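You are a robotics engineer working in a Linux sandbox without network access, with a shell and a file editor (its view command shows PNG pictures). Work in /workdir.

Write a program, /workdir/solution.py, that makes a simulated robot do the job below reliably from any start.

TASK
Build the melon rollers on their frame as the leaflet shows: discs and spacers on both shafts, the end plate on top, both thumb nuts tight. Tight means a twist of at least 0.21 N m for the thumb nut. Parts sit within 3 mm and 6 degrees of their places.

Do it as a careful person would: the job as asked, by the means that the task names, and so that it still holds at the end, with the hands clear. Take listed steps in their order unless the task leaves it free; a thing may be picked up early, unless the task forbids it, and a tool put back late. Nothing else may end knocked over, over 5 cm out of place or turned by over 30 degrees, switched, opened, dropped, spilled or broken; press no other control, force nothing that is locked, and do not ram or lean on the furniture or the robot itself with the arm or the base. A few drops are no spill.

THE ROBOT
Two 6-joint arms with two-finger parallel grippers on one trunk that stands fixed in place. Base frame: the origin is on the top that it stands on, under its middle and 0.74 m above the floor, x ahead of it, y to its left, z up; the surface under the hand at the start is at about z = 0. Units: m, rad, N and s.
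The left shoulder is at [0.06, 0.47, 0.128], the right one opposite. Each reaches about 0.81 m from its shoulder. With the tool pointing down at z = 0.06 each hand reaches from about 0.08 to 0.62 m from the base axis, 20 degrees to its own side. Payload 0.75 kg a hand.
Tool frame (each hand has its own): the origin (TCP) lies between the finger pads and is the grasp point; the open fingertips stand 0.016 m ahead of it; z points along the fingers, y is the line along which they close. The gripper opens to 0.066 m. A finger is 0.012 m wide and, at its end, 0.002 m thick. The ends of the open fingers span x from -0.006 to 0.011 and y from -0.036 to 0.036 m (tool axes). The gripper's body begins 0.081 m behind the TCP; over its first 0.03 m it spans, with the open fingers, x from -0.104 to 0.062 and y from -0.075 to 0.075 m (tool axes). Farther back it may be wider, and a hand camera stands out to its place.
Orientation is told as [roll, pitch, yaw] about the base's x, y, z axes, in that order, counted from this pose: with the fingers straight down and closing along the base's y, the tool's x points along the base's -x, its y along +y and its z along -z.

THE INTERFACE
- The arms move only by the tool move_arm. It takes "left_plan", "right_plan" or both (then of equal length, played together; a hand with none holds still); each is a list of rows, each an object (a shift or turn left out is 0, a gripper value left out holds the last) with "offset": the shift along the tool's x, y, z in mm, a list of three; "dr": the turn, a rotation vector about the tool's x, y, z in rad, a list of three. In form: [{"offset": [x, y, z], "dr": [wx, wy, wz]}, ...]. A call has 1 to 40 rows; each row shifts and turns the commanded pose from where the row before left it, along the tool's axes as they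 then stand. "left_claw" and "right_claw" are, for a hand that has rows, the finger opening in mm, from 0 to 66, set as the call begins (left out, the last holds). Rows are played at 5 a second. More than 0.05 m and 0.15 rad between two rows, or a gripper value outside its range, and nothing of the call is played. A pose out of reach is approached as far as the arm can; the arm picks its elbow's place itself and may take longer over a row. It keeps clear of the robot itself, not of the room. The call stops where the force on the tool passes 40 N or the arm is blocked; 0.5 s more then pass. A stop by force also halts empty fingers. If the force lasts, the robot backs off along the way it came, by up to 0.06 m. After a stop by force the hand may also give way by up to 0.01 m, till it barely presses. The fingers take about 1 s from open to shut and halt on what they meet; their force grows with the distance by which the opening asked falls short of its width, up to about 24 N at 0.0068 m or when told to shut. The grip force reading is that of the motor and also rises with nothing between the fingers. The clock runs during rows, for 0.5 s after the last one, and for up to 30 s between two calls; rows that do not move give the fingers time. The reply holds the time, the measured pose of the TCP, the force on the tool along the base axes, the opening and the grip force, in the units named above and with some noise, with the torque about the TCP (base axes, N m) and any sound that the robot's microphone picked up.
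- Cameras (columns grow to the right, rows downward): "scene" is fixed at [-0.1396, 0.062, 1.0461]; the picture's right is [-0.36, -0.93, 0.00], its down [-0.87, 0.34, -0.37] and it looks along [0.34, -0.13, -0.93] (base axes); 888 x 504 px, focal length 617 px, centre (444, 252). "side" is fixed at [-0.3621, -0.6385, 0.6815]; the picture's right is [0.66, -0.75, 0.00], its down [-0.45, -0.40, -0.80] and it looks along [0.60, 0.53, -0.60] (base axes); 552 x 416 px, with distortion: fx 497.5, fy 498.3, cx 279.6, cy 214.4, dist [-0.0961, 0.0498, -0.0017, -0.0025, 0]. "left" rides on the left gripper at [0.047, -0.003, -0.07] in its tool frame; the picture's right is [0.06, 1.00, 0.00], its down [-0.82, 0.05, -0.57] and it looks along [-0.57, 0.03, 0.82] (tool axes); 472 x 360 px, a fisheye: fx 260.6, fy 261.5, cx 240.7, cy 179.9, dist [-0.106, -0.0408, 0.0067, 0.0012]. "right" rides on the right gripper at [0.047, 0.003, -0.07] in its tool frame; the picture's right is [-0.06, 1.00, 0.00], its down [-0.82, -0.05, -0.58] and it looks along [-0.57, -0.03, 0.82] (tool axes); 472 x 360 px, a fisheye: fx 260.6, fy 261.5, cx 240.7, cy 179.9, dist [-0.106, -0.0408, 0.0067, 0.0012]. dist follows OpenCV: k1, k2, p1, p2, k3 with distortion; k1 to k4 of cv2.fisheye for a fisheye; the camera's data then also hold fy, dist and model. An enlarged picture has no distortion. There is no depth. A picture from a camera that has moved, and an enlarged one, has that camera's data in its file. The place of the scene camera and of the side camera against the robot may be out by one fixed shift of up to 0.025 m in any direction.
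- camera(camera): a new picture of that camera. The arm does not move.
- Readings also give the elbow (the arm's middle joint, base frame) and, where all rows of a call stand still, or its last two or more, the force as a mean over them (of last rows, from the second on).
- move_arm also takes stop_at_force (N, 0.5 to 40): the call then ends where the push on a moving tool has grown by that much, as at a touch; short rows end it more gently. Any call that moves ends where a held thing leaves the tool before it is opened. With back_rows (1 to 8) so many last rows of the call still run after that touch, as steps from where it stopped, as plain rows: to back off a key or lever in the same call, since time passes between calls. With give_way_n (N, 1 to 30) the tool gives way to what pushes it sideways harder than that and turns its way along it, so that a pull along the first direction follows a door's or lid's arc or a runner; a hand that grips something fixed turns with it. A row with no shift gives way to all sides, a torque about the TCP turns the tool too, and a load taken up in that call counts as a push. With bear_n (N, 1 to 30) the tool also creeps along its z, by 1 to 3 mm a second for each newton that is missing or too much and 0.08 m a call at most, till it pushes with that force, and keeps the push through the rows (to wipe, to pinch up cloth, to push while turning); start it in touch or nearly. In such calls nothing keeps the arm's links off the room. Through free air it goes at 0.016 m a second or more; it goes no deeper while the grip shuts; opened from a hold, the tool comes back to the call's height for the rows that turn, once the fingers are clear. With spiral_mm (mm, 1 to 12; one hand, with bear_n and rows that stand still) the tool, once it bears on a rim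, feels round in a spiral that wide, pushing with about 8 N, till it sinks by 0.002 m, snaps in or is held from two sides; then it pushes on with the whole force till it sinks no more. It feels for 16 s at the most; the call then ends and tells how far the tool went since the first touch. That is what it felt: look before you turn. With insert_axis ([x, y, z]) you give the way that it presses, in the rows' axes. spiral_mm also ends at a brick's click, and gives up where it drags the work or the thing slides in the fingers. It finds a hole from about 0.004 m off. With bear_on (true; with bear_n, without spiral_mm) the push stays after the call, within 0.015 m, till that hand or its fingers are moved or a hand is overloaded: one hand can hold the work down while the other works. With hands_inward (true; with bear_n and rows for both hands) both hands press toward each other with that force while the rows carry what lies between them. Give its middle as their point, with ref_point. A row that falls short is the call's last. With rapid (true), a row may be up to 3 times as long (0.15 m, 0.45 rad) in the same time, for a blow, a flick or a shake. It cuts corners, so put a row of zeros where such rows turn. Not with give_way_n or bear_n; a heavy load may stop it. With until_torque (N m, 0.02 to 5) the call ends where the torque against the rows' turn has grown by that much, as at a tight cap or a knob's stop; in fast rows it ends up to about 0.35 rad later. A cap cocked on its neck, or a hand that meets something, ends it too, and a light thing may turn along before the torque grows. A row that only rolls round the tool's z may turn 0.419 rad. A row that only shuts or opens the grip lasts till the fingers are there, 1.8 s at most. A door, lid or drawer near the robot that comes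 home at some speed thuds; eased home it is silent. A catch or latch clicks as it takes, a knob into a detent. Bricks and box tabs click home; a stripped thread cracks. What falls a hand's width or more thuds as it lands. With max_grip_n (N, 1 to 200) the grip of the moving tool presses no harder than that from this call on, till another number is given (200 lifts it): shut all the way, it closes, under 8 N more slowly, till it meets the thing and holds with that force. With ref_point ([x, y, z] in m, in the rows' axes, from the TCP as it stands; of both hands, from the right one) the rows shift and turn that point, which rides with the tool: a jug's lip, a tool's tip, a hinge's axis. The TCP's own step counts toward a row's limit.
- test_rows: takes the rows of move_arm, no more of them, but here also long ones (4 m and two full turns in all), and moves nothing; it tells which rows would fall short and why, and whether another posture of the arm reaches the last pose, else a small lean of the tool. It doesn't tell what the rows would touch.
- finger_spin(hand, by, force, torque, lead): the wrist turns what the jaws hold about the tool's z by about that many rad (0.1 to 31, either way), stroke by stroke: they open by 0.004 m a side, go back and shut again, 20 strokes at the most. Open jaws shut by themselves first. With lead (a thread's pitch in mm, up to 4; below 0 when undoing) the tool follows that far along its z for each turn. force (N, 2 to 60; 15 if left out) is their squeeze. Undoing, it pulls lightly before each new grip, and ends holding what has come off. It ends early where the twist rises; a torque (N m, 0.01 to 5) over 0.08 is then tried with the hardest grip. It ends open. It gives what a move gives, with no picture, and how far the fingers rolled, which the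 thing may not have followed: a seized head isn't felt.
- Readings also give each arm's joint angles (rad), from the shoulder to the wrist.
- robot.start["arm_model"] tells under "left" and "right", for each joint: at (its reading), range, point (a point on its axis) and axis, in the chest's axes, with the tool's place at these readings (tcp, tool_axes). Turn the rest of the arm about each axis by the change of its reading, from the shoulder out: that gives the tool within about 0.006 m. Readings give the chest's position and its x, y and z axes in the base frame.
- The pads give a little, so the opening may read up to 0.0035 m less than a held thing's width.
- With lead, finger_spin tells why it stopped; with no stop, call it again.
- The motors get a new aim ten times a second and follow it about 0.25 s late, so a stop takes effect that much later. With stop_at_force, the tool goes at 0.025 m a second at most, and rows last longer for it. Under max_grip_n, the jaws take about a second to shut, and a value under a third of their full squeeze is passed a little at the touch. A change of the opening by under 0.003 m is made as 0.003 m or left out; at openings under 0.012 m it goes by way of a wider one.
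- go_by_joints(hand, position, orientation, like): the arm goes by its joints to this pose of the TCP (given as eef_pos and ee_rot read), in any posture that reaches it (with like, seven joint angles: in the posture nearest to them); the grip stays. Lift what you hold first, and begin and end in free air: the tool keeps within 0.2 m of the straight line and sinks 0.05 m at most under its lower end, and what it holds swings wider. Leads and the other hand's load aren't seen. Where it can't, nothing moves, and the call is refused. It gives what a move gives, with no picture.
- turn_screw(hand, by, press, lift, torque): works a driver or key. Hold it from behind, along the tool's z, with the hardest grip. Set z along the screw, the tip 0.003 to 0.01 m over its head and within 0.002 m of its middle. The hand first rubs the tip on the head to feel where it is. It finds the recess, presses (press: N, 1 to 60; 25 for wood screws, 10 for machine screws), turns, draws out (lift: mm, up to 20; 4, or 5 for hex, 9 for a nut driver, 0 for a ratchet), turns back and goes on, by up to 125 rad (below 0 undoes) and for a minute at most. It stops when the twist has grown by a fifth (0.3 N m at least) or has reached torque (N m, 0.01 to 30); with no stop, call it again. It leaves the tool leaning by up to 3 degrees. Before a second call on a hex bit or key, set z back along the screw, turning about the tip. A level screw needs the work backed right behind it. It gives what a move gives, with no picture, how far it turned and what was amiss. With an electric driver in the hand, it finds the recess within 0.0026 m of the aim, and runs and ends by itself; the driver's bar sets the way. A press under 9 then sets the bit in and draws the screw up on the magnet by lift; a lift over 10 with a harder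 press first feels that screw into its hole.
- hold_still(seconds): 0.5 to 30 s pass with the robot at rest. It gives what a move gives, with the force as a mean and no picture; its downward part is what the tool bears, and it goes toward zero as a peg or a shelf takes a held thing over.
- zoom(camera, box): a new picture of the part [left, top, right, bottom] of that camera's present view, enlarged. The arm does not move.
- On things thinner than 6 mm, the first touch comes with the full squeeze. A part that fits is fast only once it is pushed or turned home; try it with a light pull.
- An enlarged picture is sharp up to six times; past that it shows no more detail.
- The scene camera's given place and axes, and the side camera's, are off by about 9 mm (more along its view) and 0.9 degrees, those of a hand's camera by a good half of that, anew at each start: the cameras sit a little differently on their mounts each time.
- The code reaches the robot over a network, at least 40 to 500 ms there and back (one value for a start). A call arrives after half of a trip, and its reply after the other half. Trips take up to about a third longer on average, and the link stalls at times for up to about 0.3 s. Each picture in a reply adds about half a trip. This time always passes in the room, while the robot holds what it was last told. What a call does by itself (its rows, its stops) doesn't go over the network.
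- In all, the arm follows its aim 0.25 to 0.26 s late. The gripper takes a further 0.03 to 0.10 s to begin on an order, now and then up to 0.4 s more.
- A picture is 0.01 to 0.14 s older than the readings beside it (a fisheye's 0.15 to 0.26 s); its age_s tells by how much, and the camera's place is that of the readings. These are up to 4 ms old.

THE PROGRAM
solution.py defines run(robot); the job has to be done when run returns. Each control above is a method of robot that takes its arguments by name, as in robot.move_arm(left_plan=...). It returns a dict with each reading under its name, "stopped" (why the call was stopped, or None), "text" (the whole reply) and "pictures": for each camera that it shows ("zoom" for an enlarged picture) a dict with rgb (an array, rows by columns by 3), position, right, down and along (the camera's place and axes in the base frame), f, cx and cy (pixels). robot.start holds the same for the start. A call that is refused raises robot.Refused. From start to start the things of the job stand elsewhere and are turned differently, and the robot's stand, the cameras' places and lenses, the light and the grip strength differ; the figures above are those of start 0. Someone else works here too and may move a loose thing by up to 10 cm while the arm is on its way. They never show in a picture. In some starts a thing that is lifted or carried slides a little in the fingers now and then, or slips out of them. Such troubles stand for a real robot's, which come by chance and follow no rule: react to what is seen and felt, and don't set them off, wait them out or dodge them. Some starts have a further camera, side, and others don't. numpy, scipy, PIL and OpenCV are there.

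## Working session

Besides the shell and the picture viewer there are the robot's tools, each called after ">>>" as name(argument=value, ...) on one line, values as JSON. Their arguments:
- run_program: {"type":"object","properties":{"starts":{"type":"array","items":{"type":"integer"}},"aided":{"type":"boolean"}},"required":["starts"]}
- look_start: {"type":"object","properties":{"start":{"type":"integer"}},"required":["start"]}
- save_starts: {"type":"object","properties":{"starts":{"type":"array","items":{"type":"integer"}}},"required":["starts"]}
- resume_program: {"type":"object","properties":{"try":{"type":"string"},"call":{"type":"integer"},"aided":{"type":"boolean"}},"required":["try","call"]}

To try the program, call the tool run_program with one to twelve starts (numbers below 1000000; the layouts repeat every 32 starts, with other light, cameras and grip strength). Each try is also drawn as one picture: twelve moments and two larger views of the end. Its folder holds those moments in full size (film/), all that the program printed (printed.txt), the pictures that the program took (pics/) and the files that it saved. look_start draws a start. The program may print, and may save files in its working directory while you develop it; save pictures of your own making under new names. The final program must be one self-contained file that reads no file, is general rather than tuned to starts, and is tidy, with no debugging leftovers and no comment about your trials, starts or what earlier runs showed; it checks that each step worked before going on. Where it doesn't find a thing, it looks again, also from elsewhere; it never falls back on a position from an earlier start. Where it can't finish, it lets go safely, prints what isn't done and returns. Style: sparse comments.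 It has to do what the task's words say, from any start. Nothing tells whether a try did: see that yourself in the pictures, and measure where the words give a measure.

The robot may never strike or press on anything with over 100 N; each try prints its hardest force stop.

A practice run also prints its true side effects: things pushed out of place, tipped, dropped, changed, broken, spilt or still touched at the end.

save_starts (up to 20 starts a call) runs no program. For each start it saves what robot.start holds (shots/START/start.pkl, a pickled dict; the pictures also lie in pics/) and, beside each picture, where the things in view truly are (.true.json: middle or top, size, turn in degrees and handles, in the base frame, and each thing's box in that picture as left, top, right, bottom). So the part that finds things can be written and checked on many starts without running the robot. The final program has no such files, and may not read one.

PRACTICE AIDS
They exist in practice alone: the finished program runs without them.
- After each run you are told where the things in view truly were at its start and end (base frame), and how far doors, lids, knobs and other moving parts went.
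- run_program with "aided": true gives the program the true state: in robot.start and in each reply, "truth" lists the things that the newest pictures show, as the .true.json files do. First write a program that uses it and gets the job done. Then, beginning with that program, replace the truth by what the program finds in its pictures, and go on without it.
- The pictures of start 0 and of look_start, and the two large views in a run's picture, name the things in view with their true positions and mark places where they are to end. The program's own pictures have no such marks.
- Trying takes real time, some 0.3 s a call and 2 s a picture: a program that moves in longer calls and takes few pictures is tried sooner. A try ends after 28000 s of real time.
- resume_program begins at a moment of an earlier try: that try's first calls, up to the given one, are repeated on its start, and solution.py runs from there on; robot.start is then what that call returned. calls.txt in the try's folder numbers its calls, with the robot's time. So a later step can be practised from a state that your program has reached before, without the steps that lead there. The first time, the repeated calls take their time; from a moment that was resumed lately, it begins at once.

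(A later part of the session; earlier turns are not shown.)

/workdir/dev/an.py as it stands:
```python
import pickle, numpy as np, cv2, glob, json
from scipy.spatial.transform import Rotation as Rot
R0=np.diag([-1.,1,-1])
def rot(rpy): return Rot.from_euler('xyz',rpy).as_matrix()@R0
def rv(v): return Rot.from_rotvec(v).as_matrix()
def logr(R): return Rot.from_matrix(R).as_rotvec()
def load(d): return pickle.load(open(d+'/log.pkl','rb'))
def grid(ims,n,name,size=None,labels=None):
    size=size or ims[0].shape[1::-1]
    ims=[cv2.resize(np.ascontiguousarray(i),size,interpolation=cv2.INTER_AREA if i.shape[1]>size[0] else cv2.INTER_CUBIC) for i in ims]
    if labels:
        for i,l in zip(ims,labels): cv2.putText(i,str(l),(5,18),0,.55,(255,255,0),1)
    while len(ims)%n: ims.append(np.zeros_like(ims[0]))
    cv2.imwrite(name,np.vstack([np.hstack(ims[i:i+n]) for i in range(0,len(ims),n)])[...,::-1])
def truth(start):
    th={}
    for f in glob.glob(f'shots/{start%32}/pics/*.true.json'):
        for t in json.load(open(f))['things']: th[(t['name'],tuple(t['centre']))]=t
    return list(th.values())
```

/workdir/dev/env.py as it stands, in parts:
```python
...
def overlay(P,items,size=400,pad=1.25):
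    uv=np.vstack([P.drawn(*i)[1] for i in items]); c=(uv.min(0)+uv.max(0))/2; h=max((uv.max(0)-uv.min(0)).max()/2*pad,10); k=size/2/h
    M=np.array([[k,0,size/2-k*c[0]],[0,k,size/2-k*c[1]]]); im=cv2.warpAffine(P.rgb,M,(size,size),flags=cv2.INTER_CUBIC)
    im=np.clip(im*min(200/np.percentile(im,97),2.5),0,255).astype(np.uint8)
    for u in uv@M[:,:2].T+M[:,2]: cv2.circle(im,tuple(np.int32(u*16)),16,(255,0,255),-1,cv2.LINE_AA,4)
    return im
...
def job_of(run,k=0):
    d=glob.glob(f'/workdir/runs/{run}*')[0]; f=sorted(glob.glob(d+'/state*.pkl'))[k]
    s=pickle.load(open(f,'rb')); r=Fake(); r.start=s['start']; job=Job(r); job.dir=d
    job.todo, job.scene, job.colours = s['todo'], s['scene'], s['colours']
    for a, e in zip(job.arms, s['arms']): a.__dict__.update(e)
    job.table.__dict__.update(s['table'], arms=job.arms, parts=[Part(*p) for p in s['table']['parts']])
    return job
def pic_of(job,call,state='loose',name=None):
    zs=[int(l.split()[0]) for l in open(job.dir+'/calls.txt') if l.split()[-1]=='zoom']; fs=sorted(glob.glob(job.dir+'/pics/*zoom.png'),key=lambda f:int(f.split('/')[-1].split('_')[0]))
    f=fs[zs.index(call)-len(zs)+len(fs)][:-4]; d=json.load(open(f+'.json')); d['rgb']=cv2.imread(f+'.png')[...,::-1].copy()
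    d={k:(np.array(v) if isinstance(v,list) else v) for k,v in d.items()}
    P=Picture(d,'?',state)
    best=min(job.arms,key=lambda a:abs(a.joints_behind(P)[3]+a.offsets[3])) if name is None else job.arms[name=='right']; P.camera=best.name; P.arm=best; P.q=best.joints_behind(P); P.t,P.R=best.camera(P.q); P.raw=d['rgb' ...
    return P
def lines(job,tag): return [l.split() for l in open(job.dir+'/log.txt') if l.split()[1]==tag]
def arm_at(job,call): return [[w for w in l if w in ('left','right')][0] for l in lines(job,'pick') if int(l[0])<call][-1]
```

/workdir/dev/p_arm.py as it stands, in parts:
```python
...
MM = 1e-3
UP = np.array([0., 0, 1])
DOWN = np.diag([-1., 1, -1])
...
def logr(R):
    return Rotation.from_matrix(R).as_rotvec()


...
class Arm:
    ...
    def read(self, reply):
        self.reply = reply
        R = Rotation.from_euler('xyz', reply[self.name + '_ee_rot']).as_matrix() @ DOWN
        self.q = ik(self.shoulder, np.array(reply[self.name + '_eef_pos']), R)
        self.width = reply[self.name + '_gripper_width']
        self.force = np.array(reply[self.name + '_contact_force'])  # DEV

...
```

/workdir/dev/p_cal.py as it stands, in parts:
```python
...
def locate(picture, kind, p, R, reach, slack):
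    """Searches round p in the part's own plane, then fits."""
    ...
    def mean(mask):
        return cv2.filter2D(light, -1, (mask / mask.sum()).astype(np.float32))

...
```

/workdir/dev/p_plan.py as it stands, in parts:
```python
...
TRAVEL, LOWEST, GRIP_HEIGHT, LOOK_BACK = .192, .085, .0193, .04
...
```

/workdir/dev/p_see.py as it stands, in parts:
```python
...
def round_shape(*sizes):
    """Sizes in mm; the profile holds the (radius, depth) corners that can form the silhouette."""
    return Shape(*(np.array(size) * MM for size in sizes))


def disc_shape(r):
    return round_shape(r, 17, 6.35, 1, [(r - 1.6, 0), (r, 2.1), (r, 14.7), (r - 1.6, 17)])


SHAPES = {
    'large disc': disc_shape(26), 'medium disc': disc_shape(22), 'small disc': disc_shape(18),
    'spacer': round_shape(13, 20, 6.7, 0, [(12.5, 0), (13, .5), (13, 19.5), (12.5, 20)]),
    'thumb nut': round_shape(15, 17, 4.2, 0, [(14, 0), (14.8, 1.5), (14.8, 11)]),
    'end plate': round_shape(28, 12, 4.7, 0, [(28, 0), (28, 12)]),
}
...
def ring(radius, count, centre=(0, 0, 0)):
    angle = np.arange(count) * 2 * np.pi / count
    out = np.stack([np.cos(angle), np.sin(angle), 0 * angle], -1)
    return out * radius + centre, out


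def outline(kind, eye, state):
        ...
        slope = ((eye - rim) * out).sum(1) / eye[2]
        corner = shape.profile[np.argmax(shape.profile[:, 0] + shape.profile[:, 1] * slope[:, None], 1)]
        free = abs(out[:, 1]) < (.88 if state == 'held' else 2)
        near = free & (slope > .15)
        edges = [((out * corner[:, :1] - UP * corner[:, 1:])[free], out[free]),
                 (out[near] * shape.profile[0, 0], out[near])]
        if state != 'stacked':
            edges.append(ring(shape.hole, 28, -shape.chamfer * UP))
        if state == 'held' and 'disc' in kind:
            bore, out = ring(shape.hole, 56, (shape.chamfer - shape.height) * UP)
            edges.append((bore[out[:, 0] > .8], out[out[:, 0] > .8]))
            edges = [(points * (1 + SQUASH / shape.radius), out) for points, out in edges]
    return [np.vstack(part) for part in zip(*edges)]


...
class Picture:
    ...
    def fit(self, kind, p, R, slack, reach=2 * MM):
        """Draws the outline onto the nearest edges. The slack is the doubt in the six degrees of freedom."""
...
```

```bash
cd /workdir; cut -c1-700 runs/021_start8/printed.txt | head -8
```

```text
TEST 9 {}
MOVE None time: 10.2 | left_eef_pos: [0.152, 0.1927, 0.19] | left_ee_rot: [0.009, 0.0, 0.003] | left_contact_force: [3.5, -9.1, 3.3] | left_ft_torque: [0.22, 0.15, 0.01] | left_gripper_width: 0.0661 | left_grasp_force: 0.0 | left_joint angles: [1.253, -0.206, 0.0, 1.923, -0.002, 1.431, 1.255] | left_elbow: [0.0592, 0.4731, 0.4342] | right_eef_pos: [0.2806, -0.4693, 0.2468] | right_ee_rot: [0.0, 0.007, 0.0] | right_contact_force: [4.2, 0.9, 1.8] | rig miss [ 1.3  0.4 -6.8] at [152.  192.7 190. ]
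TEST 12 {}
MOVE None time: 13.7 | left_eef_pos: [-0.052, 0.1881, 0.1923] | left_ee_rot: [-0.002, 0.0, -1.049] | left_contact_force: [-3.6, -6.8, 5.1] | left_ft_torque: [0.15, -0.18, 0.05] | left_gripper_width: 0.0661 | left_grasp_force: 0.1 | left_joint angles: [1.948, -0.176, 0.0, 1.887, 0.002, 1.431, 0.897] | left_elbow: [0.058, 0.4641, 0.434] | right_eef_pos: [0.2805, -0.4694, 0.2468] | right_ee_rot: [0.0, 0.005, 0.0] | right_contact_force: [4.5, 0.3, 0.9] miss [-0.5 -0.2 -6.2] at [-52.  188.1 192.3]
TEST 9 {'left hand would fall short': "row 4, 5, 6, 7 (row 4: the arm would meet the robot's body; short by 0.014 m and 0.0 rad; no clear posture reaches the last pose from here; it does with the tool turned by [-0.262, 0.454, -0.017] rad about the base axes)"}
MOVE None time: 15.4 | left_eef_pos: [-0.0818, 0.1082, 0.2018] | left_ee_rot: [-0.002, 0.0, -1.049] | left_contact_force: [2.9, 13.7, -6.0] | left_ft_torque: [-0.3, 0.15, 0.04] | left_gripper_width: 0.0661 | left_grasp_force: 0.1 | left_joint angles: [1.944, 0.099, 0.0, 1.534, 0.002, 1.508, 0.894] | left_elbow: [0.0279, 0.387, 0.421] | left hand out of reach, approached as far as the arm can: row 4 (row 4: the arm would meet the robot's body; s miss [26.9 67.5 -2.8] at [-81.8 108.2 201.8]
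['stopped', 'text', 'time', 'left_eef_pos', 'left_ee_rot', 'left_contact_force', 'left_ft_torque', 'left_gripper_width', 'left_grasp_force', 'left_joint angles', 'left_elbow', 'left hand out of reach, approached as far as the arm can', 'right_eef_pos', 'right_ee_rot', 'right_contact_force', 'right_ft_torque', 'right_gripper_width', 'right_grasp_force', 'right_joint angles', 'right_elbow', "left joints allow a turn about the tool's z of", 'chest position', 'chest axes', 'pictures']
rebase time: 16.4 | left_eef_pos: [-0.0818, 0.108, 0.2018] | left_ee_rot: [0.0, 0.002, -1.049] | left_contact_force: [0.1, 0.6, 3.6] | left_ft_torque: [-0.1, 0.09, 0.02] | left_gripper_width: 0.0661 | left_grasp_force: 0.0 | left_joint angles: [1.944, 0.101, 0.0, 1.532, 0.002, 1.508, 0.894] | left_elbow: [0.027, 0.387, 0. [-81.8 108.  201.8]
```

View /workdir/runs/021_start8/film.png

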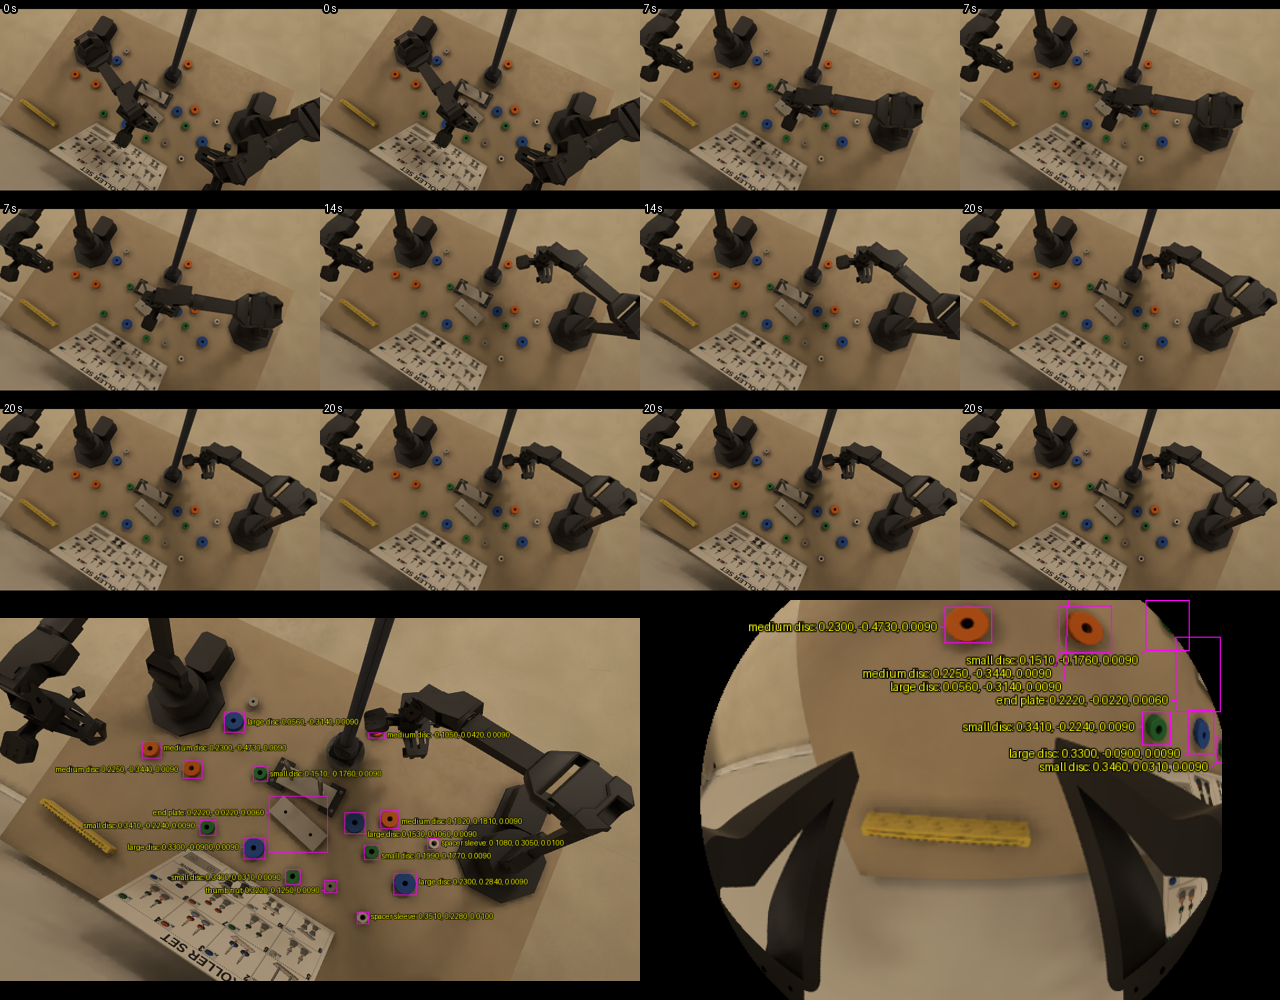

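```bash
cd /workdir; for s in 0 13 27; do echo == $s; awk '/STEP 14/{f=1} f' runs/019_start$s/log.txt | grep -v creep | grep -v -E " (pick|close|at|grip|before) " | cut -c1-150 | head -48; done; grep -c spiral runs/019_*/log.txt
```

```text
== 0
564 STEP 14 ('end plate', 0) 951.4
567 stub 0 [0.  0.1 0.4] 0.84
568 stub 1 [2.7 1.1 0.2] 0.52
581 held end plate [-0.5 -0.2 -6.6] [ 0.1 -0.2  0.2] 0.84
586 lower [-0.6 -1.4  9.6] [ 3.6 10.6 12.8]
587 spiral [ -0.2   0.3 -14.3] stopped in row 3 (right hand): it sank and bears again, or is held from two sides; the commanded pose is now the measur
588 down [-2.3  0.6  9.1] [ 8.  11.3  3.1]
592 seated end plate 0 [-0.6  1.1 -0.1] [-0.1 -0.1  0.5] 0.7 ['spacer', 'thumb nut']
592 STEP 15 ('thumb nut', 0) 995.1
606 stub 0 [0.3 0.1 0.5] 0.73
607 held thumb nut [ 0.1 -0.3 -1.5] [ 0.   0.1 -0. ] 0.82
613 nut on [ 0.1 -0.1 -4.1] [ 0.1  1.6 -0.4]
618 seated thumb nut 0 [-0.4 -0.4  3.6] [ 0.7 -0.6 -0. ] 0.7 ['spacer', 'thumb nut']
627 stroke 5.6 [-0.2 -0.2  1.2] 0.0291 0.02 [-1.7 -3.9  0.1] None
632 stroke 11.1 [0.1 0.2 0.1] 0.0284 0.05 [1.6 4.5 1. ] None
636 stroke 16.7 [ 0.1  0.1 -0.7] 0.0288 0.02 [3.3 6.2 2.6] None
645 stroke 22.3 [-0.  -0.2 -2.8] 0.029 0.03 [-1.5 -2.5 -0.4] None
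653 stroke 27.9 [-0.2 -0.1 -3.3] 0.0283 0.08 [4.3 7.5 7.1] None
659 stroke 33.4 [-0.3 -0.1 -4.4] 0.029 0.05 [0.2 0.6 1.8] None
663 stroke 36.8 [-1.6 -0.3 -4.8] 0.0285 -0.23 [-3.4 -2.8 -0.7] stopped in row 10 (right hand): the torque grew by the amoun
667 twist [-1.3 -0.4 -4.9] 0.029 0.45 23.5 [-0.3  0.6  4.3]
675 twist [-1.5 -0.1 -5.4] 0.029 0.41 24.3 [1.2 2.6 3.6]
681 twist [-1.9 -0.7 -5.4] 0.0286 0.17 23.8 [-3.3 -6.4  1.4]
685 seated thumb nut 0 [-0.7  0.7 -3.5] [ 0.6 -0.5 -0. ] 0.68 ['spacer', 'thumb nut']
685 STEP 16 ('thumb nut', 1) 1149.3
698 put [120.  20.  17.]
712 SETBACK [1194.7, 1153.6] the part has shifted
723 SETBACK [1209.9, 1153.6] stopped in row 7 (left hand): the held thing left the tool; the commanded pose is now the measured one
731 noticed thumb nut [112.1  -1.3  17. ] 1.3872836908077293
750 stub 1 [-1.9 -1.4 -0.3] 0.61
751 held thumb nut [ 2.6  0.2 -5.5] [0.  3.9 0. ] 0.57
757 nut on [-0.2  0.5 -3.8] [ 1.6 -9.1  4. ]
762 seated thumb nut 1 [-0.1  1.3  2.9] [ 0.1 -0.5  0. ] 0.55 ['spacer', 'thumb nut']
771 stroke 5.6 [-1.2 -0.2 -0. ] 0.029 0.03 [-1.7  2.8  0.9] None
777 stroke 11.1 [-0.7 -0.6 -0.1] 0.0289 0.07 [  3.1 -12.4   6.1] None
782 stroke 16.7 [-0.8 -0.2 -1.1] 0.0283 0.02 [ 0.5 -9.5  5.6] None
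789 stroke 22.3 [-0.6 -0.4 -2.6] 0.029 0.04 [ 2.8 -6.9  2. ] None
794 stroke 27.9 [-0.9 -0.3 -3.9] 0.0288 0.02 [ 0.7 -5.2  0.8] None
798 stroke 33.5 [-0.9 -0.2 -4.9] 0.0283 0.04 [  4.2 -12.9   8. ] None
802 stroke 39.0 [-0.8 -0.1 -6.6] 0.0291 0.07 [  4.2 -12.    5.2] None
807 stroke 40.4 [-6.1 -2.3 -5.2] 0.0271 0.07 [-4.9 -0.2  0.1] stopped in row 6 (left hand): the torque grew by the amount 
815 twist [-0.5  0.4 -4.1] 0.0288 0.4 23.9 [-3.1  5.9 -0.5]
824 twist [-0.8  0.8 -5. ] 0.0288 0.36 24.1 [ 2.1 -9.2  6.8]
828 twist [-0.9  1.2 -5. ] 0.0288 0.31 24.0 [-7.4 21.  -8.6]
832 seated thumb nut 1 [-0.3  1.2 -6.5] [-0.2 -0.4  0. ] 0.57 ['spacer', 'thumb nut']
== 13
514 STEP 14 ('end plate', 0) 1019.1
516 stub 0 [0.5 0.6 0.4] 0.92
517 stub 1 [ 0.3 -0.4  0.2] 0.5
531 held end plate [ 0.8 -0.1 -8.1] [-0.  -0.1 -0.2] 0.82
534 lower [ 0.  -0.2 -0.4] [ 2.2  6.3 -2. ]
535 down [ 0.1  0.7 -0.7] [ 2.4  5.2 -1. ]
539 seated end plate 0 [ 0.5  1.1 -0.5] [-0.1 -0.1  0.2] 0.73 ['spacer', 'thumb nut']
539 STEP 15 ('thumb nut', 0) 1062.5
551 stub 0 [-0.   0.1  0.5] 0.74
552 held thumb nut [ 1.5 -0.3 -1.1] [ 0.2  0.5 -0. ] 0.84
558 nut on [ 0.1 -0.  -4.3] [3.9 5.  6.2]
563 seated thumb nut 0 [-0.1  0.2  3.5] [ 0.5 -0.4 -0. ] 0.74 ['spacer', 'thumb nut']
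569 stroke 5.6 [-0.4  0.4  1.5] 0.0289 0.02 [ 0.8  0.2 -0.1] None
575 stroke 11.1 [-0.2  0.1  0.5] 0.0289 0.08 [-1.3 -1.   0.5] None
579 stroke 16.7 [ 0.1  0.4 -0.8] 0.0282 0.01 [3.8 6.2 6.1] None
587 stroke 22.3 [ 0.4 -0.1 -2.4] 0.029 0.05 [-3.8 -6.4  0.4] None
591 stroke 27.9 [ 0.3  0.4 -2.8] 0.0286 0.01 [1.  1.7 1.8] None
600 stroke 33.4 [-0.2 -0.1 -4.5] 0.0283 0.02 [0.9 0.5 0.1] None
604 stroke 36.9 [-0.7 -0.  -4.8] 0.0283 -0.26 [2.5 3.2 4.6] stopped in row 10 (right hand): the torque grew by the amoun
611 twist [-0.4 -0.8 -4.2] 0.0283 0.43 32.6 [-4.2 -6.6  0.2]
615 twist [-0.9 -0.3 -4.4] 0.0285 0.4 32.7 [-3.1 -6.5 -0.1]
619 twist [-0.9 -0.2 -4.2] 0.0283 0.42 33.2 [-3.1 -5.3 -0.3]
623 seated thumb nut 0 [ 0.   0.8 -3.9] [ 0.5 -0.5  0. ] 0.7 ['spacer', 'thumb nut']
623 STEP 16 ('thumb nut', 1) 1232.1
634 put [140. -20.  17.]
653 stub 1 [1.3 1.4 0.6] 0.91
654 held thumb nut [ 0.1 -0.2 -1.2] [ 0.   0.3 -0. ] 0.89
660 nut on [-0.5  0.2 -4.5] [ 0.1 -0.5 -3.2]
665 seated thumb nut 1 [-0.6 -0.3  3.2] [ 0.3 -0.2 -0. ] 0.74 ['spacer', 'thumb nut']
674 stroke 5.6 [-0.2  0.6  0.9] 0.0289 0.03 [3.7 6.3 1.1] None
678 stroke 11.2 [-0.7  0.1 -0. ] 0.0281 0.05 [0.5 1.7 0.2] None
684 stroke 16.7 [-0.4  0.1 -0.8] 0.0289 0.02 [1.4 2.2 0.4] None
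688 stroke 22.3 [-0.6 -0.4 -1.8] 0.0287 0.05 [ 6.9 13.8 10.1] None
695 stroke 27.9 [-0.5  0.8 -3.6] 0.0282 0.01 [-1.2 -0.7  0. ] None
699 stroke 33.5 [-0.5  0.1 -4.4] 0.029 0.05 [0.6 2.  0.6] None
703 stroke 36.7 [-1.3 -0.9 -5.2] 0.0285 -0.37 [-3.6 -4.6 -0.3] stopped in row 10 (right hand): the torque grew by the amoun
710 twist [-1.2 -1.5 -5.4] 0.0289 0.37 33.3 [-1.9 -3.8  0.4]
714 twist [-1.5 -1.2 -5. ] 0.0286 0.13 32.5 [3.5 7.  8. ]
719 twist [-1.4 -0.7 -4.4] 0.0287 0.41 32.8 [0.1 0.9 2.7]
723 seated thumb nut 1 [-0.7 -0.4 -3.4] [ 0.7 -0.3 -0. ] 0.73 ['spacer', 'thumb nut']
== 27
540 STEP 14 ('end plate', 0) 959.6
556 put [140.  20.  12.]
566 stub 0 [-0.4  1.1  0.5] 0.43
567 stub 1 [-0.8 -1.1  0.6] 0.79
582 held end plate [ 0.  -0.1 -6.3] [-0.1 -0.2 -0.1] 0.86
588 lower [-0.5  0.4 -0.8] [ 6.8 14.8  2.2]
589 down [-0.4 -0.6  2.7] [ -5.2 -14.4  -9. ]
593 seated end plate 0 [ 0.1 -0.4 -0.5] [-0.1  0.  -0.1] 0.66 ['spacer', 'thumb nut']
593 STEP 15 ('thumb nut', 0) 1054.2
604 put [140. -40.  17.]
626 stub 0 [ 0.7 -0.   1.1] 0.88
627 held thumb nut [ 0.6 -0.1 -2.1] [ 0.1 -0.6  0. ] 0.85
632 nut on [-0.9 -0.5 -3.6] [ 1.   0.1 -0.2]
637 seated thumb nut 0 [-0.3 -0.6  3.5] [ 0.2 -1.5  0. ] 0.67 ['spacer', 'thumb nut']
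646 stroke 5.6 [-0.4  0.3  2.6] 0.0288 0.06 [-5.2 -9.6 -1.6] None
655 stroke 11.1 [-0.7  0.   0.2] 0.0283 0.08 [ 0.2 -1.   0.1] None
659 stroke 16.7 [-0.4  0.2 -0.3] 0.029 0.02 [ 6.3 13.4  7.6] None
663 stroke 22.3 [-0.5  0.7 -1.5] 0.0285 -0.01 [-2.3 -5.  -0.4] None
668 stroke 27.9 [ 0.   0.9 -2.4] 0.0283 0.04 [2.  4.9 2.4] None
672 stroke 33.5 [-0.6  1.1 -3.3] 0.029 0.05 [-1.3  0.1  0. ] None
676 stroke 36.7 [-1.3  0.3 -3.9] 0.0285 -0.42 [-4.1 -5.5  0.1] stopped in row 10 (right hand): the torque grew by the amoun
684 twist [-1.6 -1.2 -4.2] 0.0288 0.43 32.6 [-3.5 -6.2 -0.3]
689 twist [-1.4 -0.5 -4.5] 0.0288 0.43 33.4 [ 4.7 10.5  6.9]
697 twist [-1.2 -0.4 -5.2] 0.029 0.48 33.2 [3.1 7.9 6.8]
701 seated thumb nut 0 [-0.1  0.3 -3. ] [ 0.2 -0.6 -0. ] 0.65 ['spacer', 'thumb nut']
701 STEP 16 ('thumb nut', 1) 1248.1
714 stub 1 [2.8 2.6 0.9] 0.86
715 held thumb nut [ 0.5  0.1 -0.4] [ 0.  -0.4  0. ] 0.56
721 nut on [-0.3  0.1 -0.6] [-1.1  0.  -0.6]
722 spiral [-1.  -1.3 -7.8] None
727 seated thumb nut 1 [-2.8  1.6 -4.8] [-0.3  0.2 -0. ] 0.11 ['spacer', 'thumb nut']
786 map []
runs/019_start0/log.txt:6
runs/019_start13/log.txt:2
runs/019_start27/log.txt:4
runs/019_start8/log.txt:2
```

```bash
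cd /workdir; for s in 0 13 27 8; do echo == $s; grep -v creep runs/019_start$s/log.txt | grep -B4 -A3 " spiral " | grep -E " (held|lower|spiral|down|seated) " | cut -c1-125; done
```

```text
== 0
129 held large disc [-0.   0.2 -1. ] [ 0.1 -0.1 -0. ] 0.8
132 lower [ 0.7 -0.8  3.5] [-4.8 13.5 -8.6]
138 lower [ 1.1 -0.9  9.9] [-2.9  9.9 -0.7]
139 spiral [ -1.2  -1.1 -34.6] None
140 down [ 0.6 -1.4  3.4] [-2.   7.  -2.9]
144 seated large disc 1 [ 0.8  0.3 -2.4] [-0.  0.  0.] 0.86 ['large disc']
158 held medium disc [-0.  -0.4 -1.4] [ 0.3  0.2 -0.4] 0.92
164 lower [-0.5 -0.6 -0.9] [ 0.3  2.9 -0.2]
167 lower [-0.7 -1.1 10.6] [-0.1  1.4 14.7]
168 spiral [  0.3   1.1 -58.6] None
168 down [ 0.   0.  -0.2] [-1.3  0.   7.6]
172 seated medium disc 0 [ 0.  -0.1  0.7] [ 0.1 -0.   0. ] 0.86 ['medium disc']
186 held medium disc [ 1.4  0.  -2.9] [ 0.4 -0.  -0.5] 0.89
192 lower [ 0.5 -0.4 -0.3] [  3.8 -13.5   4.6]
198 lower [-0.3  0.6  9.9] [-4.9 16.5 -1. ]
199 spiral [  2.3  -2.2 -64.4] None
199 down [ 0.   0.  -4.5] [-3.1 13.9 14.2]
203 seated medium disc 1 [ 0.8  0.7 -0.6] [-0.2  0.1 -0. ] 0.86 ['medium disc']
250 held small disc [-1.   0.3 -3.8] [-0.2  0.6  0.5] 0.67
256 lower [ 0.2  0.4 -0.8] [-2.3  6.2 -4.6]
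262 lower [ 0.5 -0.4 10.5] [-4.3 12.7 -2.5]
263 spiral [ -0.4  -2.4 -39.5] None
264 down [ 0.4 -0.2  5.5] [-2.7  0.8 -0.6]
268 seated small disc 1 [ 0.7 -0.7 -3.4] [-0.3  0.   0. ] 0.81 ['small disc']
419 held small disc [ 0.  -0.3 -2. ] [0.2 0.2 0.1] 0.89
425 lower [-0.5 -0.3 -0.1] [ 3.2 11.5  5.6]
431 lower [-0.3  0.1  5.5] [1.9 5.4 5.6]
432 spiral [  1.1  -0.3 -42.1] None
432 down [ 0.   0.  -2.1] [-9.4 -9.9  4.9]
437 seated small disc 1 [ 0.  -0.1  1. ] [ 0.4  0.2 -0. ] 0.8 ['small disc']
581 held end plate [-0.5 -0.2 -6.6] [ 0.1 -0.2  0.2] 0.84
586 lower [-0.6 -1.4  9.6] [ 3.6 10.6 12.8]
587 spiral [ -0.2   0.3 -14.3] stopped in row 3 (right hand): it sank and bears again, or is held from two sides; the command
588 down [-2.3  0.6  9.1] [ 8.  11.3  3.1]
592 seated end plate 0 [-0.6  1.1 -0.1] [-0.1 -0.1  0.5] 0.7 ['spacer', 'thumb nut']
== 13
203 held small disc [ 0.8 -0.3 -2.2] [-0.1  0.2 -0.4] 0.88
206 lower [-0.9 -1.5 -1. ] [-2.1 -3.6 -3.9]
212 lower [-0.9 -1.9 10. ] [-0.4 -2.   6.7]
213 spiral [  0.5   0.6 -60.7] stopped in row 3 (right hand): it sank and bears again, or is held from two sides; the command
213 down [ 0.   0.  -1.5] [ 0.7 -0.4  1.5]
217 seated small disc 1 [0.4 0.2 0.5] [-0.  -0.1 -0. ] 0.83 ['small disc']
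497 held large disc [-0.4 -0.3 -2.6] [-0.2  0.1 -0.2] 0.88
503 lower [-1.4  0.   0.6] [-2.8 -3.8 -4.1]
509 lower [-0.8 -0.3  9.9] [ 3.7  6.9 14.7]
510 spiral [-0.2  0.  -9. ] stopped in row 3 (right hand): it sank and bears again, or is held from two sides; the commanded 
510 down [ 0.  0. -3.] [0.4 2.6 2.6]
514 seated large disc 1 [-0.1  0.2 -0. ] [ 0.1  0.1 -0. ] 0.99 ['large disc']
== 27
167 held medium disc [ 0.4  0.1 -2. ] [-0.3 -0.  -0.1] 0.76
172 lower [-0.9 -0.9  0.4] [ 4.4 -9.3  3.8]
178 lower [ 0.1 -0.9  9.5] [ 2.9 -6.3  5.3]
179 spiral [  0.1  -1.6 -61.6] stopped in row 3 (left hand): it sank and bears again, or is held from two sides; the commande
179 down [ 0.   0.  -2.6] [ 1.3 -2.4  2.8]
183 seated medium disc 1 [ 0.1 -0.7  1.3] [-0.1 -0.   0. ] 0.86 ['medium disc']
197 held small disc [ 0.9 -0.1 -2. ] [-0.1  2.   0. ] 0.86
202 lower [ 0.2 -0.3 -0.7] [-1.3 -0.8 -2.3]
208 lower [-0.1 -1.3 11. ] [ 0.8  2.4 11. ]
209 spiral [  1.4   2.  -53.3] stopped in row 3 (right hand): it sank and bears again, or is held from two sides; the command
210 down [ 0.3 -0.1  6. ] [-2.2 -4.4 -7.4]
214 seated small disc 0 [0.3 0.4 1.1] [-0.2  0.   0. ] 0.83 ['small disc']
317 held spacer [ 1.2  0.3 -2.5] [-0.4 -3.8 -0.1] 0.55
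320 lower [-0.4  0.1  1.7] [-7.  13.9 -7.2]
324 lower [ 0.4 -1.4  7.4] [-0.1  1.2  1.2]
325 spiral [  0.5  -1.1 -63.1] None
325 down [ 0.   0.  -3.1] [-4.5 17.5  6.2]
330 seated spacer 1 [-0.   0.2  0.4] [-0.   0.4  0. ] 0.77 ['spacer', 'thumb nut']
715 held thumb nut [ 0.5  0.1 -0.4] [ 0.  -0.4  0. ] 0.56
722 spiral [-1.  -1.3 -7.8] None
727 seated thumb nut 1 [-2.8  1.6 -4.8] [-0.3  0.2 -0. ] 0.11 ['spacer', 'thumb nut']
== 8
130 held medium disc [-0.5 -0.3 -3.3] [0.3 0.3 0.1] 0.81
134 lower [ 0.1 -1.3 -2.5] [ 0.5  1.2 -2.9]
140 lower [-0.7 -1.6 11.7] [-1.4 -5.8 15.8]
141 spiral [  1.1   1.7 -50.7] None
142 down [-0.6 -1.4 -1.3] [-0.8 -2.8 -4.2]
146 seated medium disc 0 [-0.5 -0.4  2.4] [ 0. -0.  0.] 0.84 ['medium disc']
312 held spacer [ 2.5 -0.4 -4. ] [-0.1 -3.7 -0. ] 0.51
316 lower [-0.8  0.6 -0.7] [-0.8  5.6 -4.6]
318 lower [-0.2  0.8 10.5] [ 0.1 -7.   9.4]
319 spiral [ -0.7  -2.2 -62.8] stopped in row 3 (left hand): it sank and bears again, or is held from two sides; the commande
319 down [ 0.   0.  -2.8] [ 1.4 -8.5  5.1]
323 seated spacer 1 [-1.1 -0.3  1.7] [ 0.5  0.6 -0. ] 0.79 ['spacer', 'thumb nut']
```

```bash
cd /workdir; cat > tmp/t18.py <<'E'
exec(open('/workdir/dev/env.py').read())
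def held_pics(runs,kinds):
    for run in runs:
        job=job_of(run,-1)
        for l in lines(job,'held'):
            kind=' '.join(l[2:4]) if l[2]!='spacer' else 'spacer'
            if kind in kinds:
                c=int(l[0]); name=arm_at(job,c); P=pic_of(job,c,'held',name); arm=P.arm
                P.t,P.R=DOWN@arm.mount[0],DOWN@arm.mount[1]
                yield run,c,kind,P
def fit_held(P,kind):
    shape=SHAPES[kind]; top=(shape.height-GRIP_HEIGHT)*UP
    slack=[2*MM,MM,2*MM,.01,.05 if kind=='end plate' or 'disc' in kind else .02,.02]
    top,axes,score=locate(P,kind,top,np.eye(3),6*MM,slack)
    return P.fit(kind,top,axes,slack,MM)
if __name__=='__main__':
    ims=[];lab=[]
    for run,c,kind,P in held_pics(['019_start0','019_start13','019_start27','019_start8'],[sys.argv[1]]):
        top,axes,score=fit_held(P,kind); print(run,c,top*1e3,np.degrees(logr(axes)),round(score,2))
        ims.append(overlay(P,[(kind,top,axes)],400,1.35)); lab.append(f'{run[9:]} {c}')
    grid(ims,4,'tmp/a.png',(400,400),lab)
E
python tmp/t18.py 'thumb nut'
```

```text
019_start0 607 [ 0.15 -0.32 -1.49] [ 0.03  0.15 -0.  ] 0.82
019_start0 751 [ 2.56  0.21 -5.53] [0.04 3.94 0.  ] 0.57
019_start13 552 [ 1.5  -0.33 -1.15] [ 0.18  0.53 -0.  ] 0.84
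019_start13 654 [ 0.06 -0.19 -1.23] [ 0.04  0.25 -0.  ] 0.89
019_start27 627 [ 0.63 -0.12 -2.13] [ 0.08 -0.56  0.  ] 0.85
019_start27 715 [ 0.48  0.1  -0.41] [ 0.03 -0.44  0.  ] 0.56
```

View /workdir/tmp/a.png

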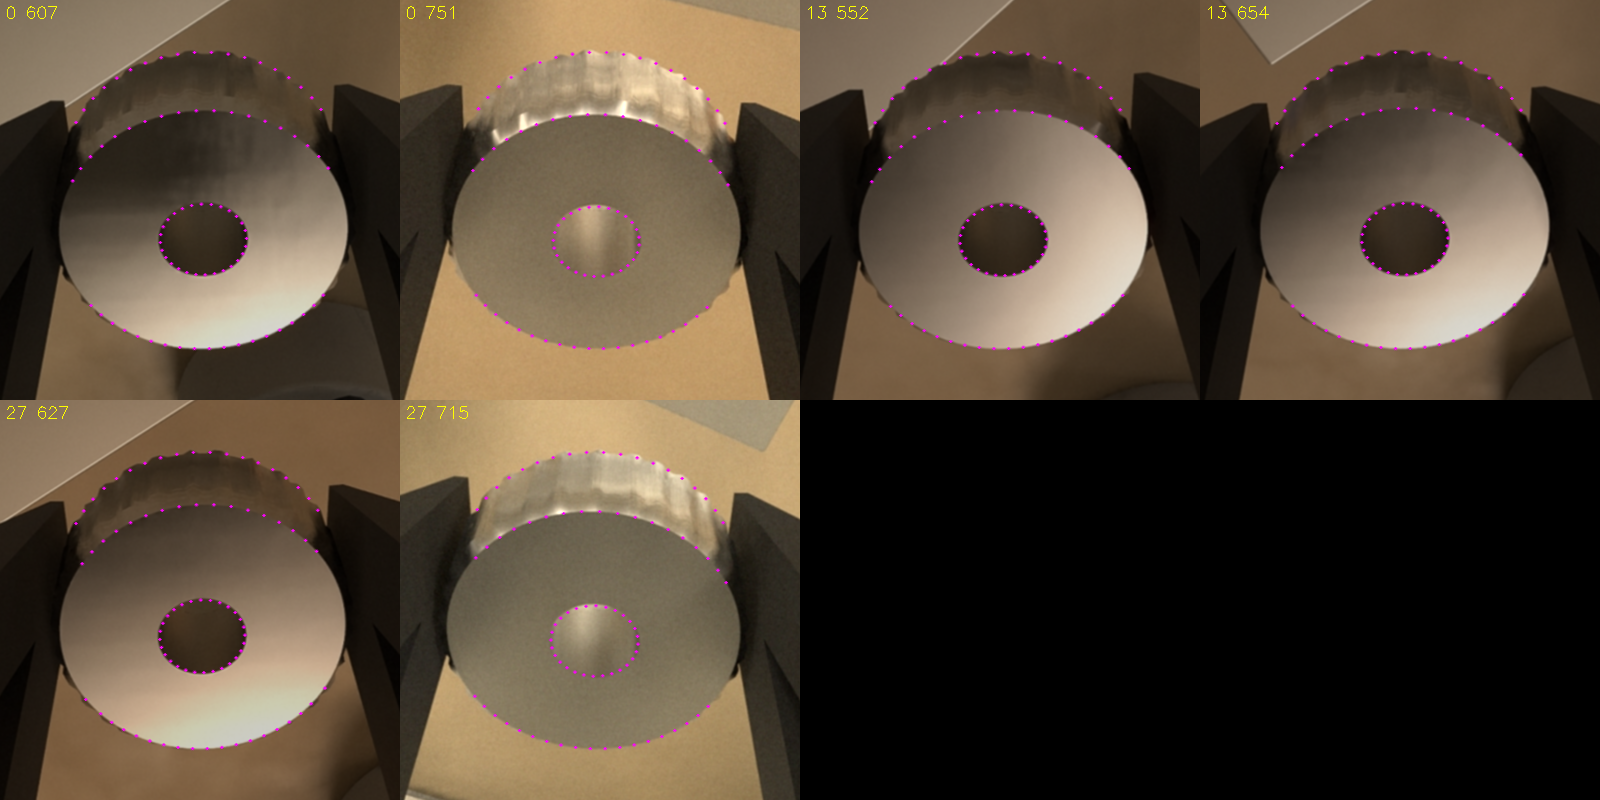

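```bash
cd /workdir; python tmp/t18.py 'spacer'; grep -E "^71[0-9]|^72[0-2]" runs/019_start27/log.txt | cut -c1-150
```

```text
019_start0 301 [ 3.27 -0.46 -1.22] [ 0.3   3.25 -0.03] 0.58
019_start0 333 [ 1.21  0.1  -0.36] [ 0.5  -4.1   0.14] 0.6
019_start13 232 [ 2.62 -0.23 -1.09] [-0.03  3.41  0.03] 0.54
019_start13 272 [ 3.19 -0.19 -2.21] [ 0.19  3.2  -0.03] 0.57
019_start27 287 [ 1.69 -0.18 -6.19] [ 0.16  3.51 -0.01] 0.56
019_start27 317 [ 1.2   0.34 -2.48] [-0.39 -3.8  -0.07] 0.55
019_start8 279 [ 2.89 -0.51 -1.71] [-0.03  3.32 -0.01] 0.5
019_start8 312 [ 2.55 -0.35 -4.01] [-0.1  -3.72 -0.02] 0.51
710 at [-0.4  0.2 -2. ] [-2.1  2.2 -3.1]
711 grip 0.0283 33.0
714 stub 1 [2.8 2.6 0.9] 0.86
715 held thumb nut [ 0.5  0.1 -0.4] [ 0.  -0.4  0. ] 0.56
721 nut on [-0.3  0.1 -0.6] [-1.1  0.  -0.6]
722 spiral [-1.  -1.3 -7.8] None
```

View /workdir/tmp/a.png

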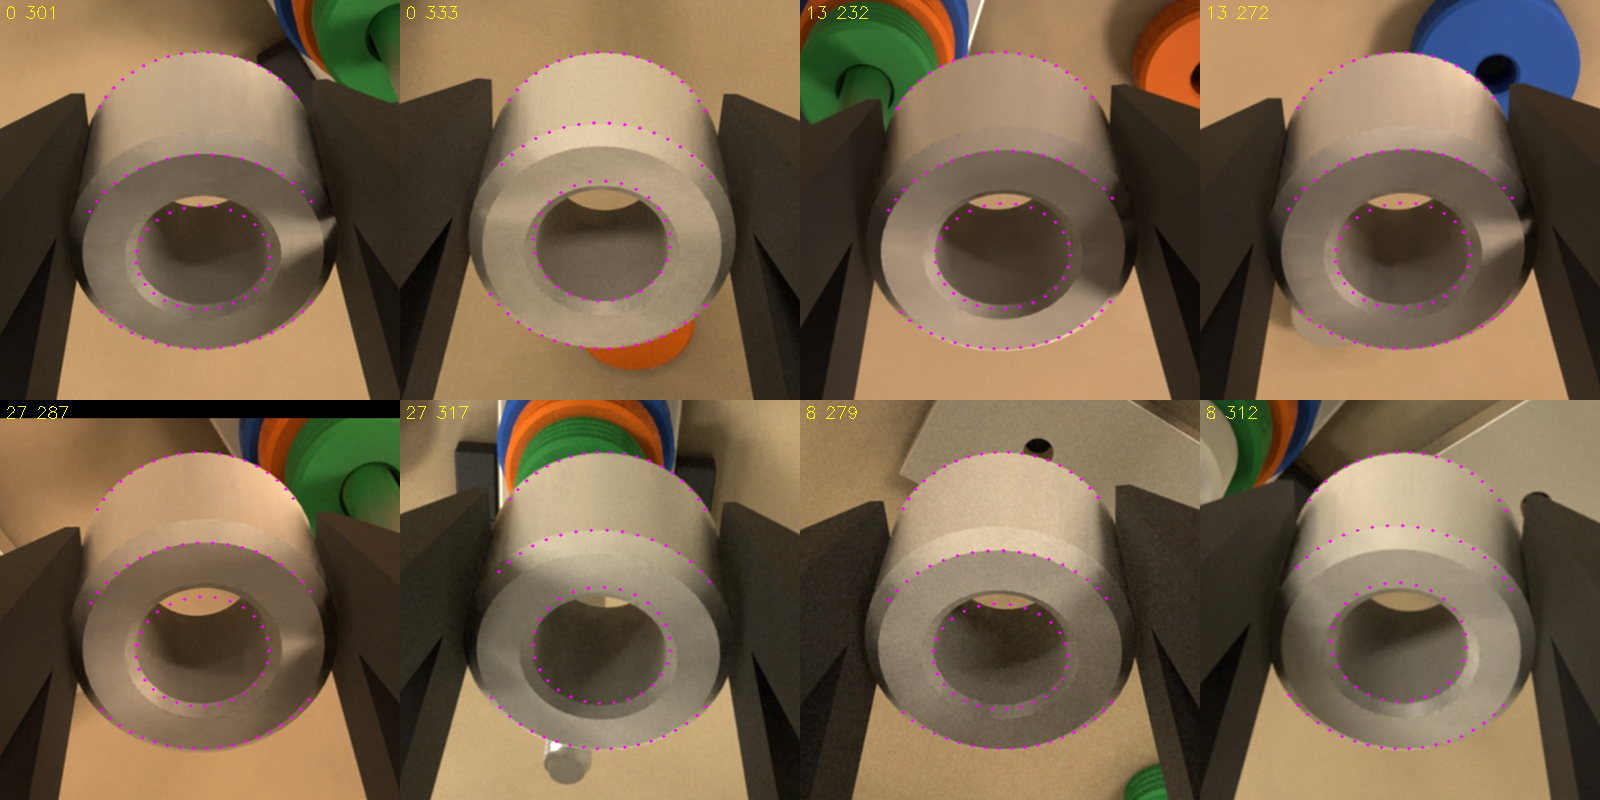

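```bash
cd /workdir; python - <<'E'
import re
s=open('dev/p_see.py').read()
s=s.replace("""        if state == 'held' and 'disc' in kind:
            bore, out = ring(shape.hole, 56, (shape.chamfer - shape.height) * UP)
            edges.append((bore[out[:, 0] > .8], out[out[:, 0] > .8]))
            edges =""","""        if state == 'held' and shape.chamfer:
            bore, out = ring(shape.hole, 56, (shape.chamfer - shape.height) * UP)
            edges.append((bore[out[:, 0] > .8], out[out[:, 0] > .8]))
        if state == 'held' and 'disc' in kind:
            edges =""")
open('dev/p_see.py','w').write(s)
E
cat > tmp/t19.py <<'E'
__name__='x'; exec(open('/workdir/tmp/t18.py').read())
pics=list(held_pics(['019_start0','019_start13','019_start27','019_start8'],['spacer']))
def ev(a,b,h,c,show=False):
    SHAPES['spacer']=round_shape(13,20,h,c,[(13-a,0),(13,b),(13,20-b),(13-a,20)])
    r=[fit_held(P,k) for _,_,k,P in pics]
    if show:
        for top,axes,score in r: print(top*1e3,np.degrees(logr(axes)),round(score,2))
        grid([overlay(P,[(k,x[0],x[1])],400,1.35) for (_,_,k,P),x in zip(pics,r)],4,'tmp/a.png',(400,400),list(range(8)))
    return np.mean([x[2] for x in r]),np.mean([np.degrees(logr(x[1]))[1] for x in r]),np.std([np.degrees(logr(x[1]))[1] for x in r])
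for a,b,h,c in [(1.6,2.1,6.35,1),(1.5,2,6.35,1),(1.5,1.5,6.35,1),(2,2,6.35,1),(1.6,2.1,6.5,1),(1.6,2.1,6.35,1.2),(1.8,2.1,6.35,1),(1.6,2.4,6.35,1),(1.6,2.1,6.25,1)]: print(a,b,h,c,np.array(ev(a,b,h,c)))
ev(1.6,2.1,6.35,1,True)
E
python tmp/t19.py
```

```text
1.6 2.1 6.35 1 [ 0.83 -0.08  0.15]
1.5 2 6.35 1 [0.8  0.2  0.23]
1.5 1.5 6.35 1 [ 0.82 -0.03  0.15]
2 2 6.35 1 [ 0.78 -1.12  0.25]
1.6 2.1 6.5 1 [0.79 0.15 0.12]
1.6 2.1 6.35 1.2 [0.84 0.09 0.13]
1.8 2.1 6.35 1 [ 0.85 -0.59  0.14]
1.6 2.4 6.35 1 [0.79 0.2  0.24]
1.6 2.1 6.25 1 [ 0.78 -0.29  0.24]
[ 0.25 -0.39  2.71] [0.25 0.08 0.  ] 0.85
[0.57 0.08 2.6 ] [ 0.42 -0.37  0.01] 0.85
[-0.5  -0.23  3.37] [ 0.09 -0.04  0.  ] 0.85
[ 0.32 -0.18  1.74] [ 0.06 -0.12  0.  ] 0.87
[-1.74 -0.13 -0.45] [-0.1 -0.1 -0. ] 0.9
[0.24 0.13 0.76] [ 0.2 -0.2  0. ] 0.74
[ 0.15 -0.15  2.02] [-0.08  0.16 -0.  ] 0.76
[ 1.5   0.05 -0.35] [-0.33 -0.08 -0.  ] 0.82
```

View /workdir/tmp/a.png

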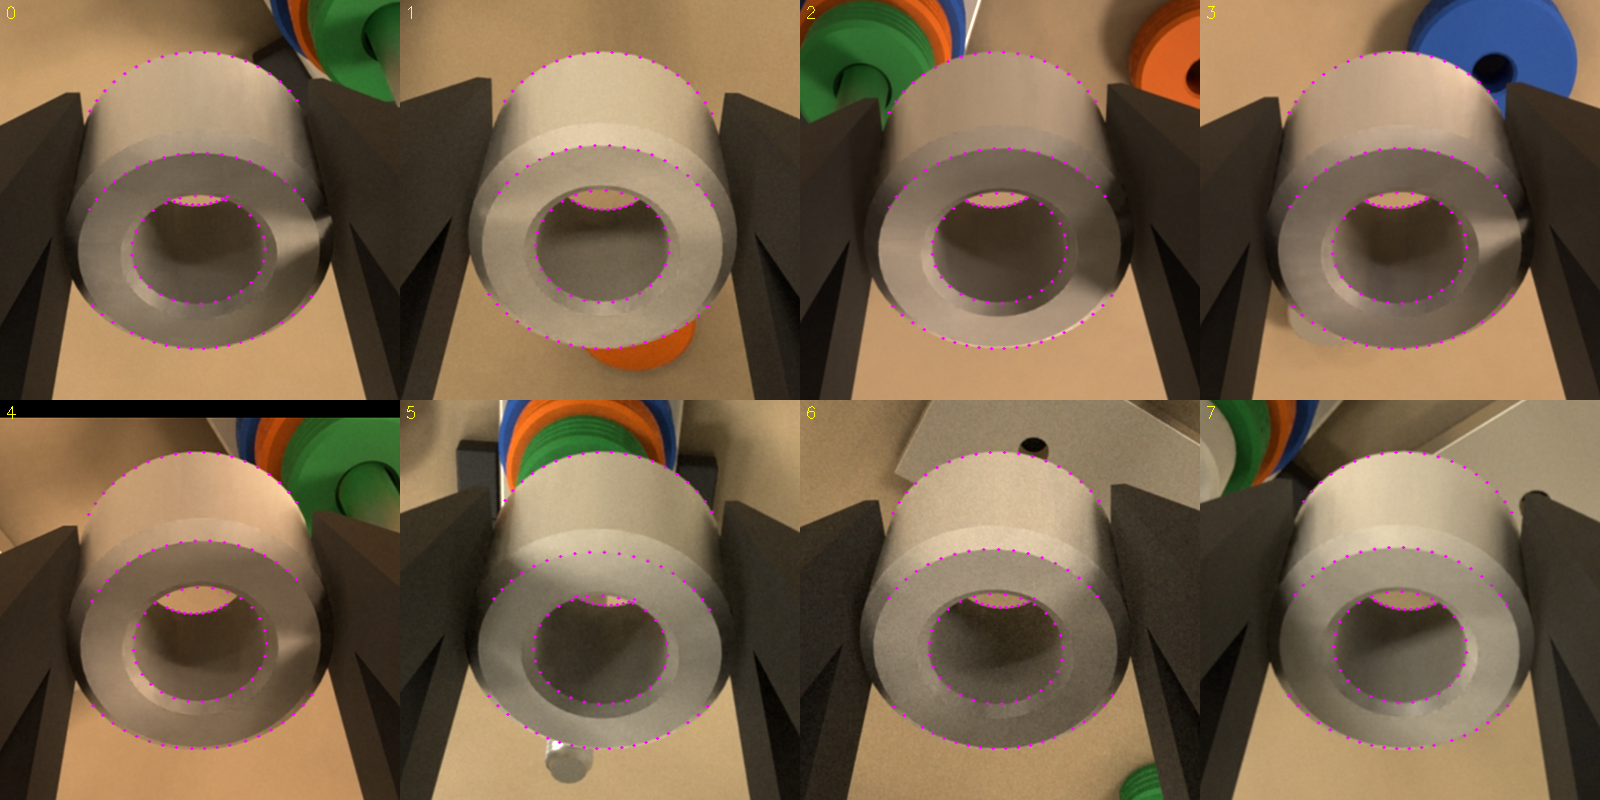

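```bash
cd /workdir; python - <<'E'
s=open('dev/p_see.py').read()
s=s.replace("""def disc_shape(r):
    return round_shape(r, 17, 6.35, 1, [(r - 1.6, 0), (r, 2.1), (r, 14.7), (r - 1.6, 17)])
""","""def roller(r, h=17):
    return round_shape(r, h, 6.35, 1, [(r - 1.6, 0), (r, 2.1), (r, h - 2.2), (r - 1.6, h)])
""").replace("""'large disc': disc_shape(26), 'medium disc': disc_shape(22), 'small disc': disc_shape(18),
    'spacer': round_shape(13, 20, 6.7, 0, [(12.5, 0), (13, .5), (13, 19.5), (12.5, 20)]),
""","""'large disc': roller(26), 'medium disc': roller(22), 'small disc': roller(18), 'spacer': roller(13, 20),
""")
open('dev/p_see.py','w').write(s)
E
cat > tmp/t20.py <<'E'
exec(open('/workdir/dev/env.py').read())
ims=[];lab=[]
for run,calls,name in (('019_start0',(567,568),'right'),('019_start13',(516,517),None),('019_start27',(566,567),None)):
    job=job_of(run,14)
    for side,c in enumerate(calls):
        P=pic_of(job,c,name=arm_at(job,c+20)); stub=job.table.stubs[side]
        p,R,score=locate(P,'stub',stub,np.eye(3),7*MM,[2*MM,2*MM,MM,.003,.003,.003]); print(run,c,P.camera,(p-stub)*1e3,score,(P.t-p)*1e3)
        ims.append(overlay(P,[('stub',p,R)],400,1.6)); lab.append(c)
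grid(ims,3,'tmp/a.png',(400,400),lab)
E
python tmp/t20.py
```

```text
019_start0 567 right [0.05 0.14 0.44] 0.844328212385146 [ 5.99 -4.31 96.24]
019_start0 568 right [2.72 1.1  0.23] 0.5219639686656962 [  5.94 -92.37  96.45]
019_start13 516 right [0.48 0.59 0.36] 0.9189825640569832 [ -0.07  -2.81 100.77]
019_start13 517 right [ 0.32 -0.39  0.23] 0.50495288180611 [  0.35 -90.37 100.9 ]
019_start27 566 right [-0.43  1.06  0.45] 0.4275205934147308 [ -0.92  93.34 105.78]
019_start27 567 right [-0.78 -1.05  0.62] 0.7945118471667523 [ -1.28   5.33 105.61]
```

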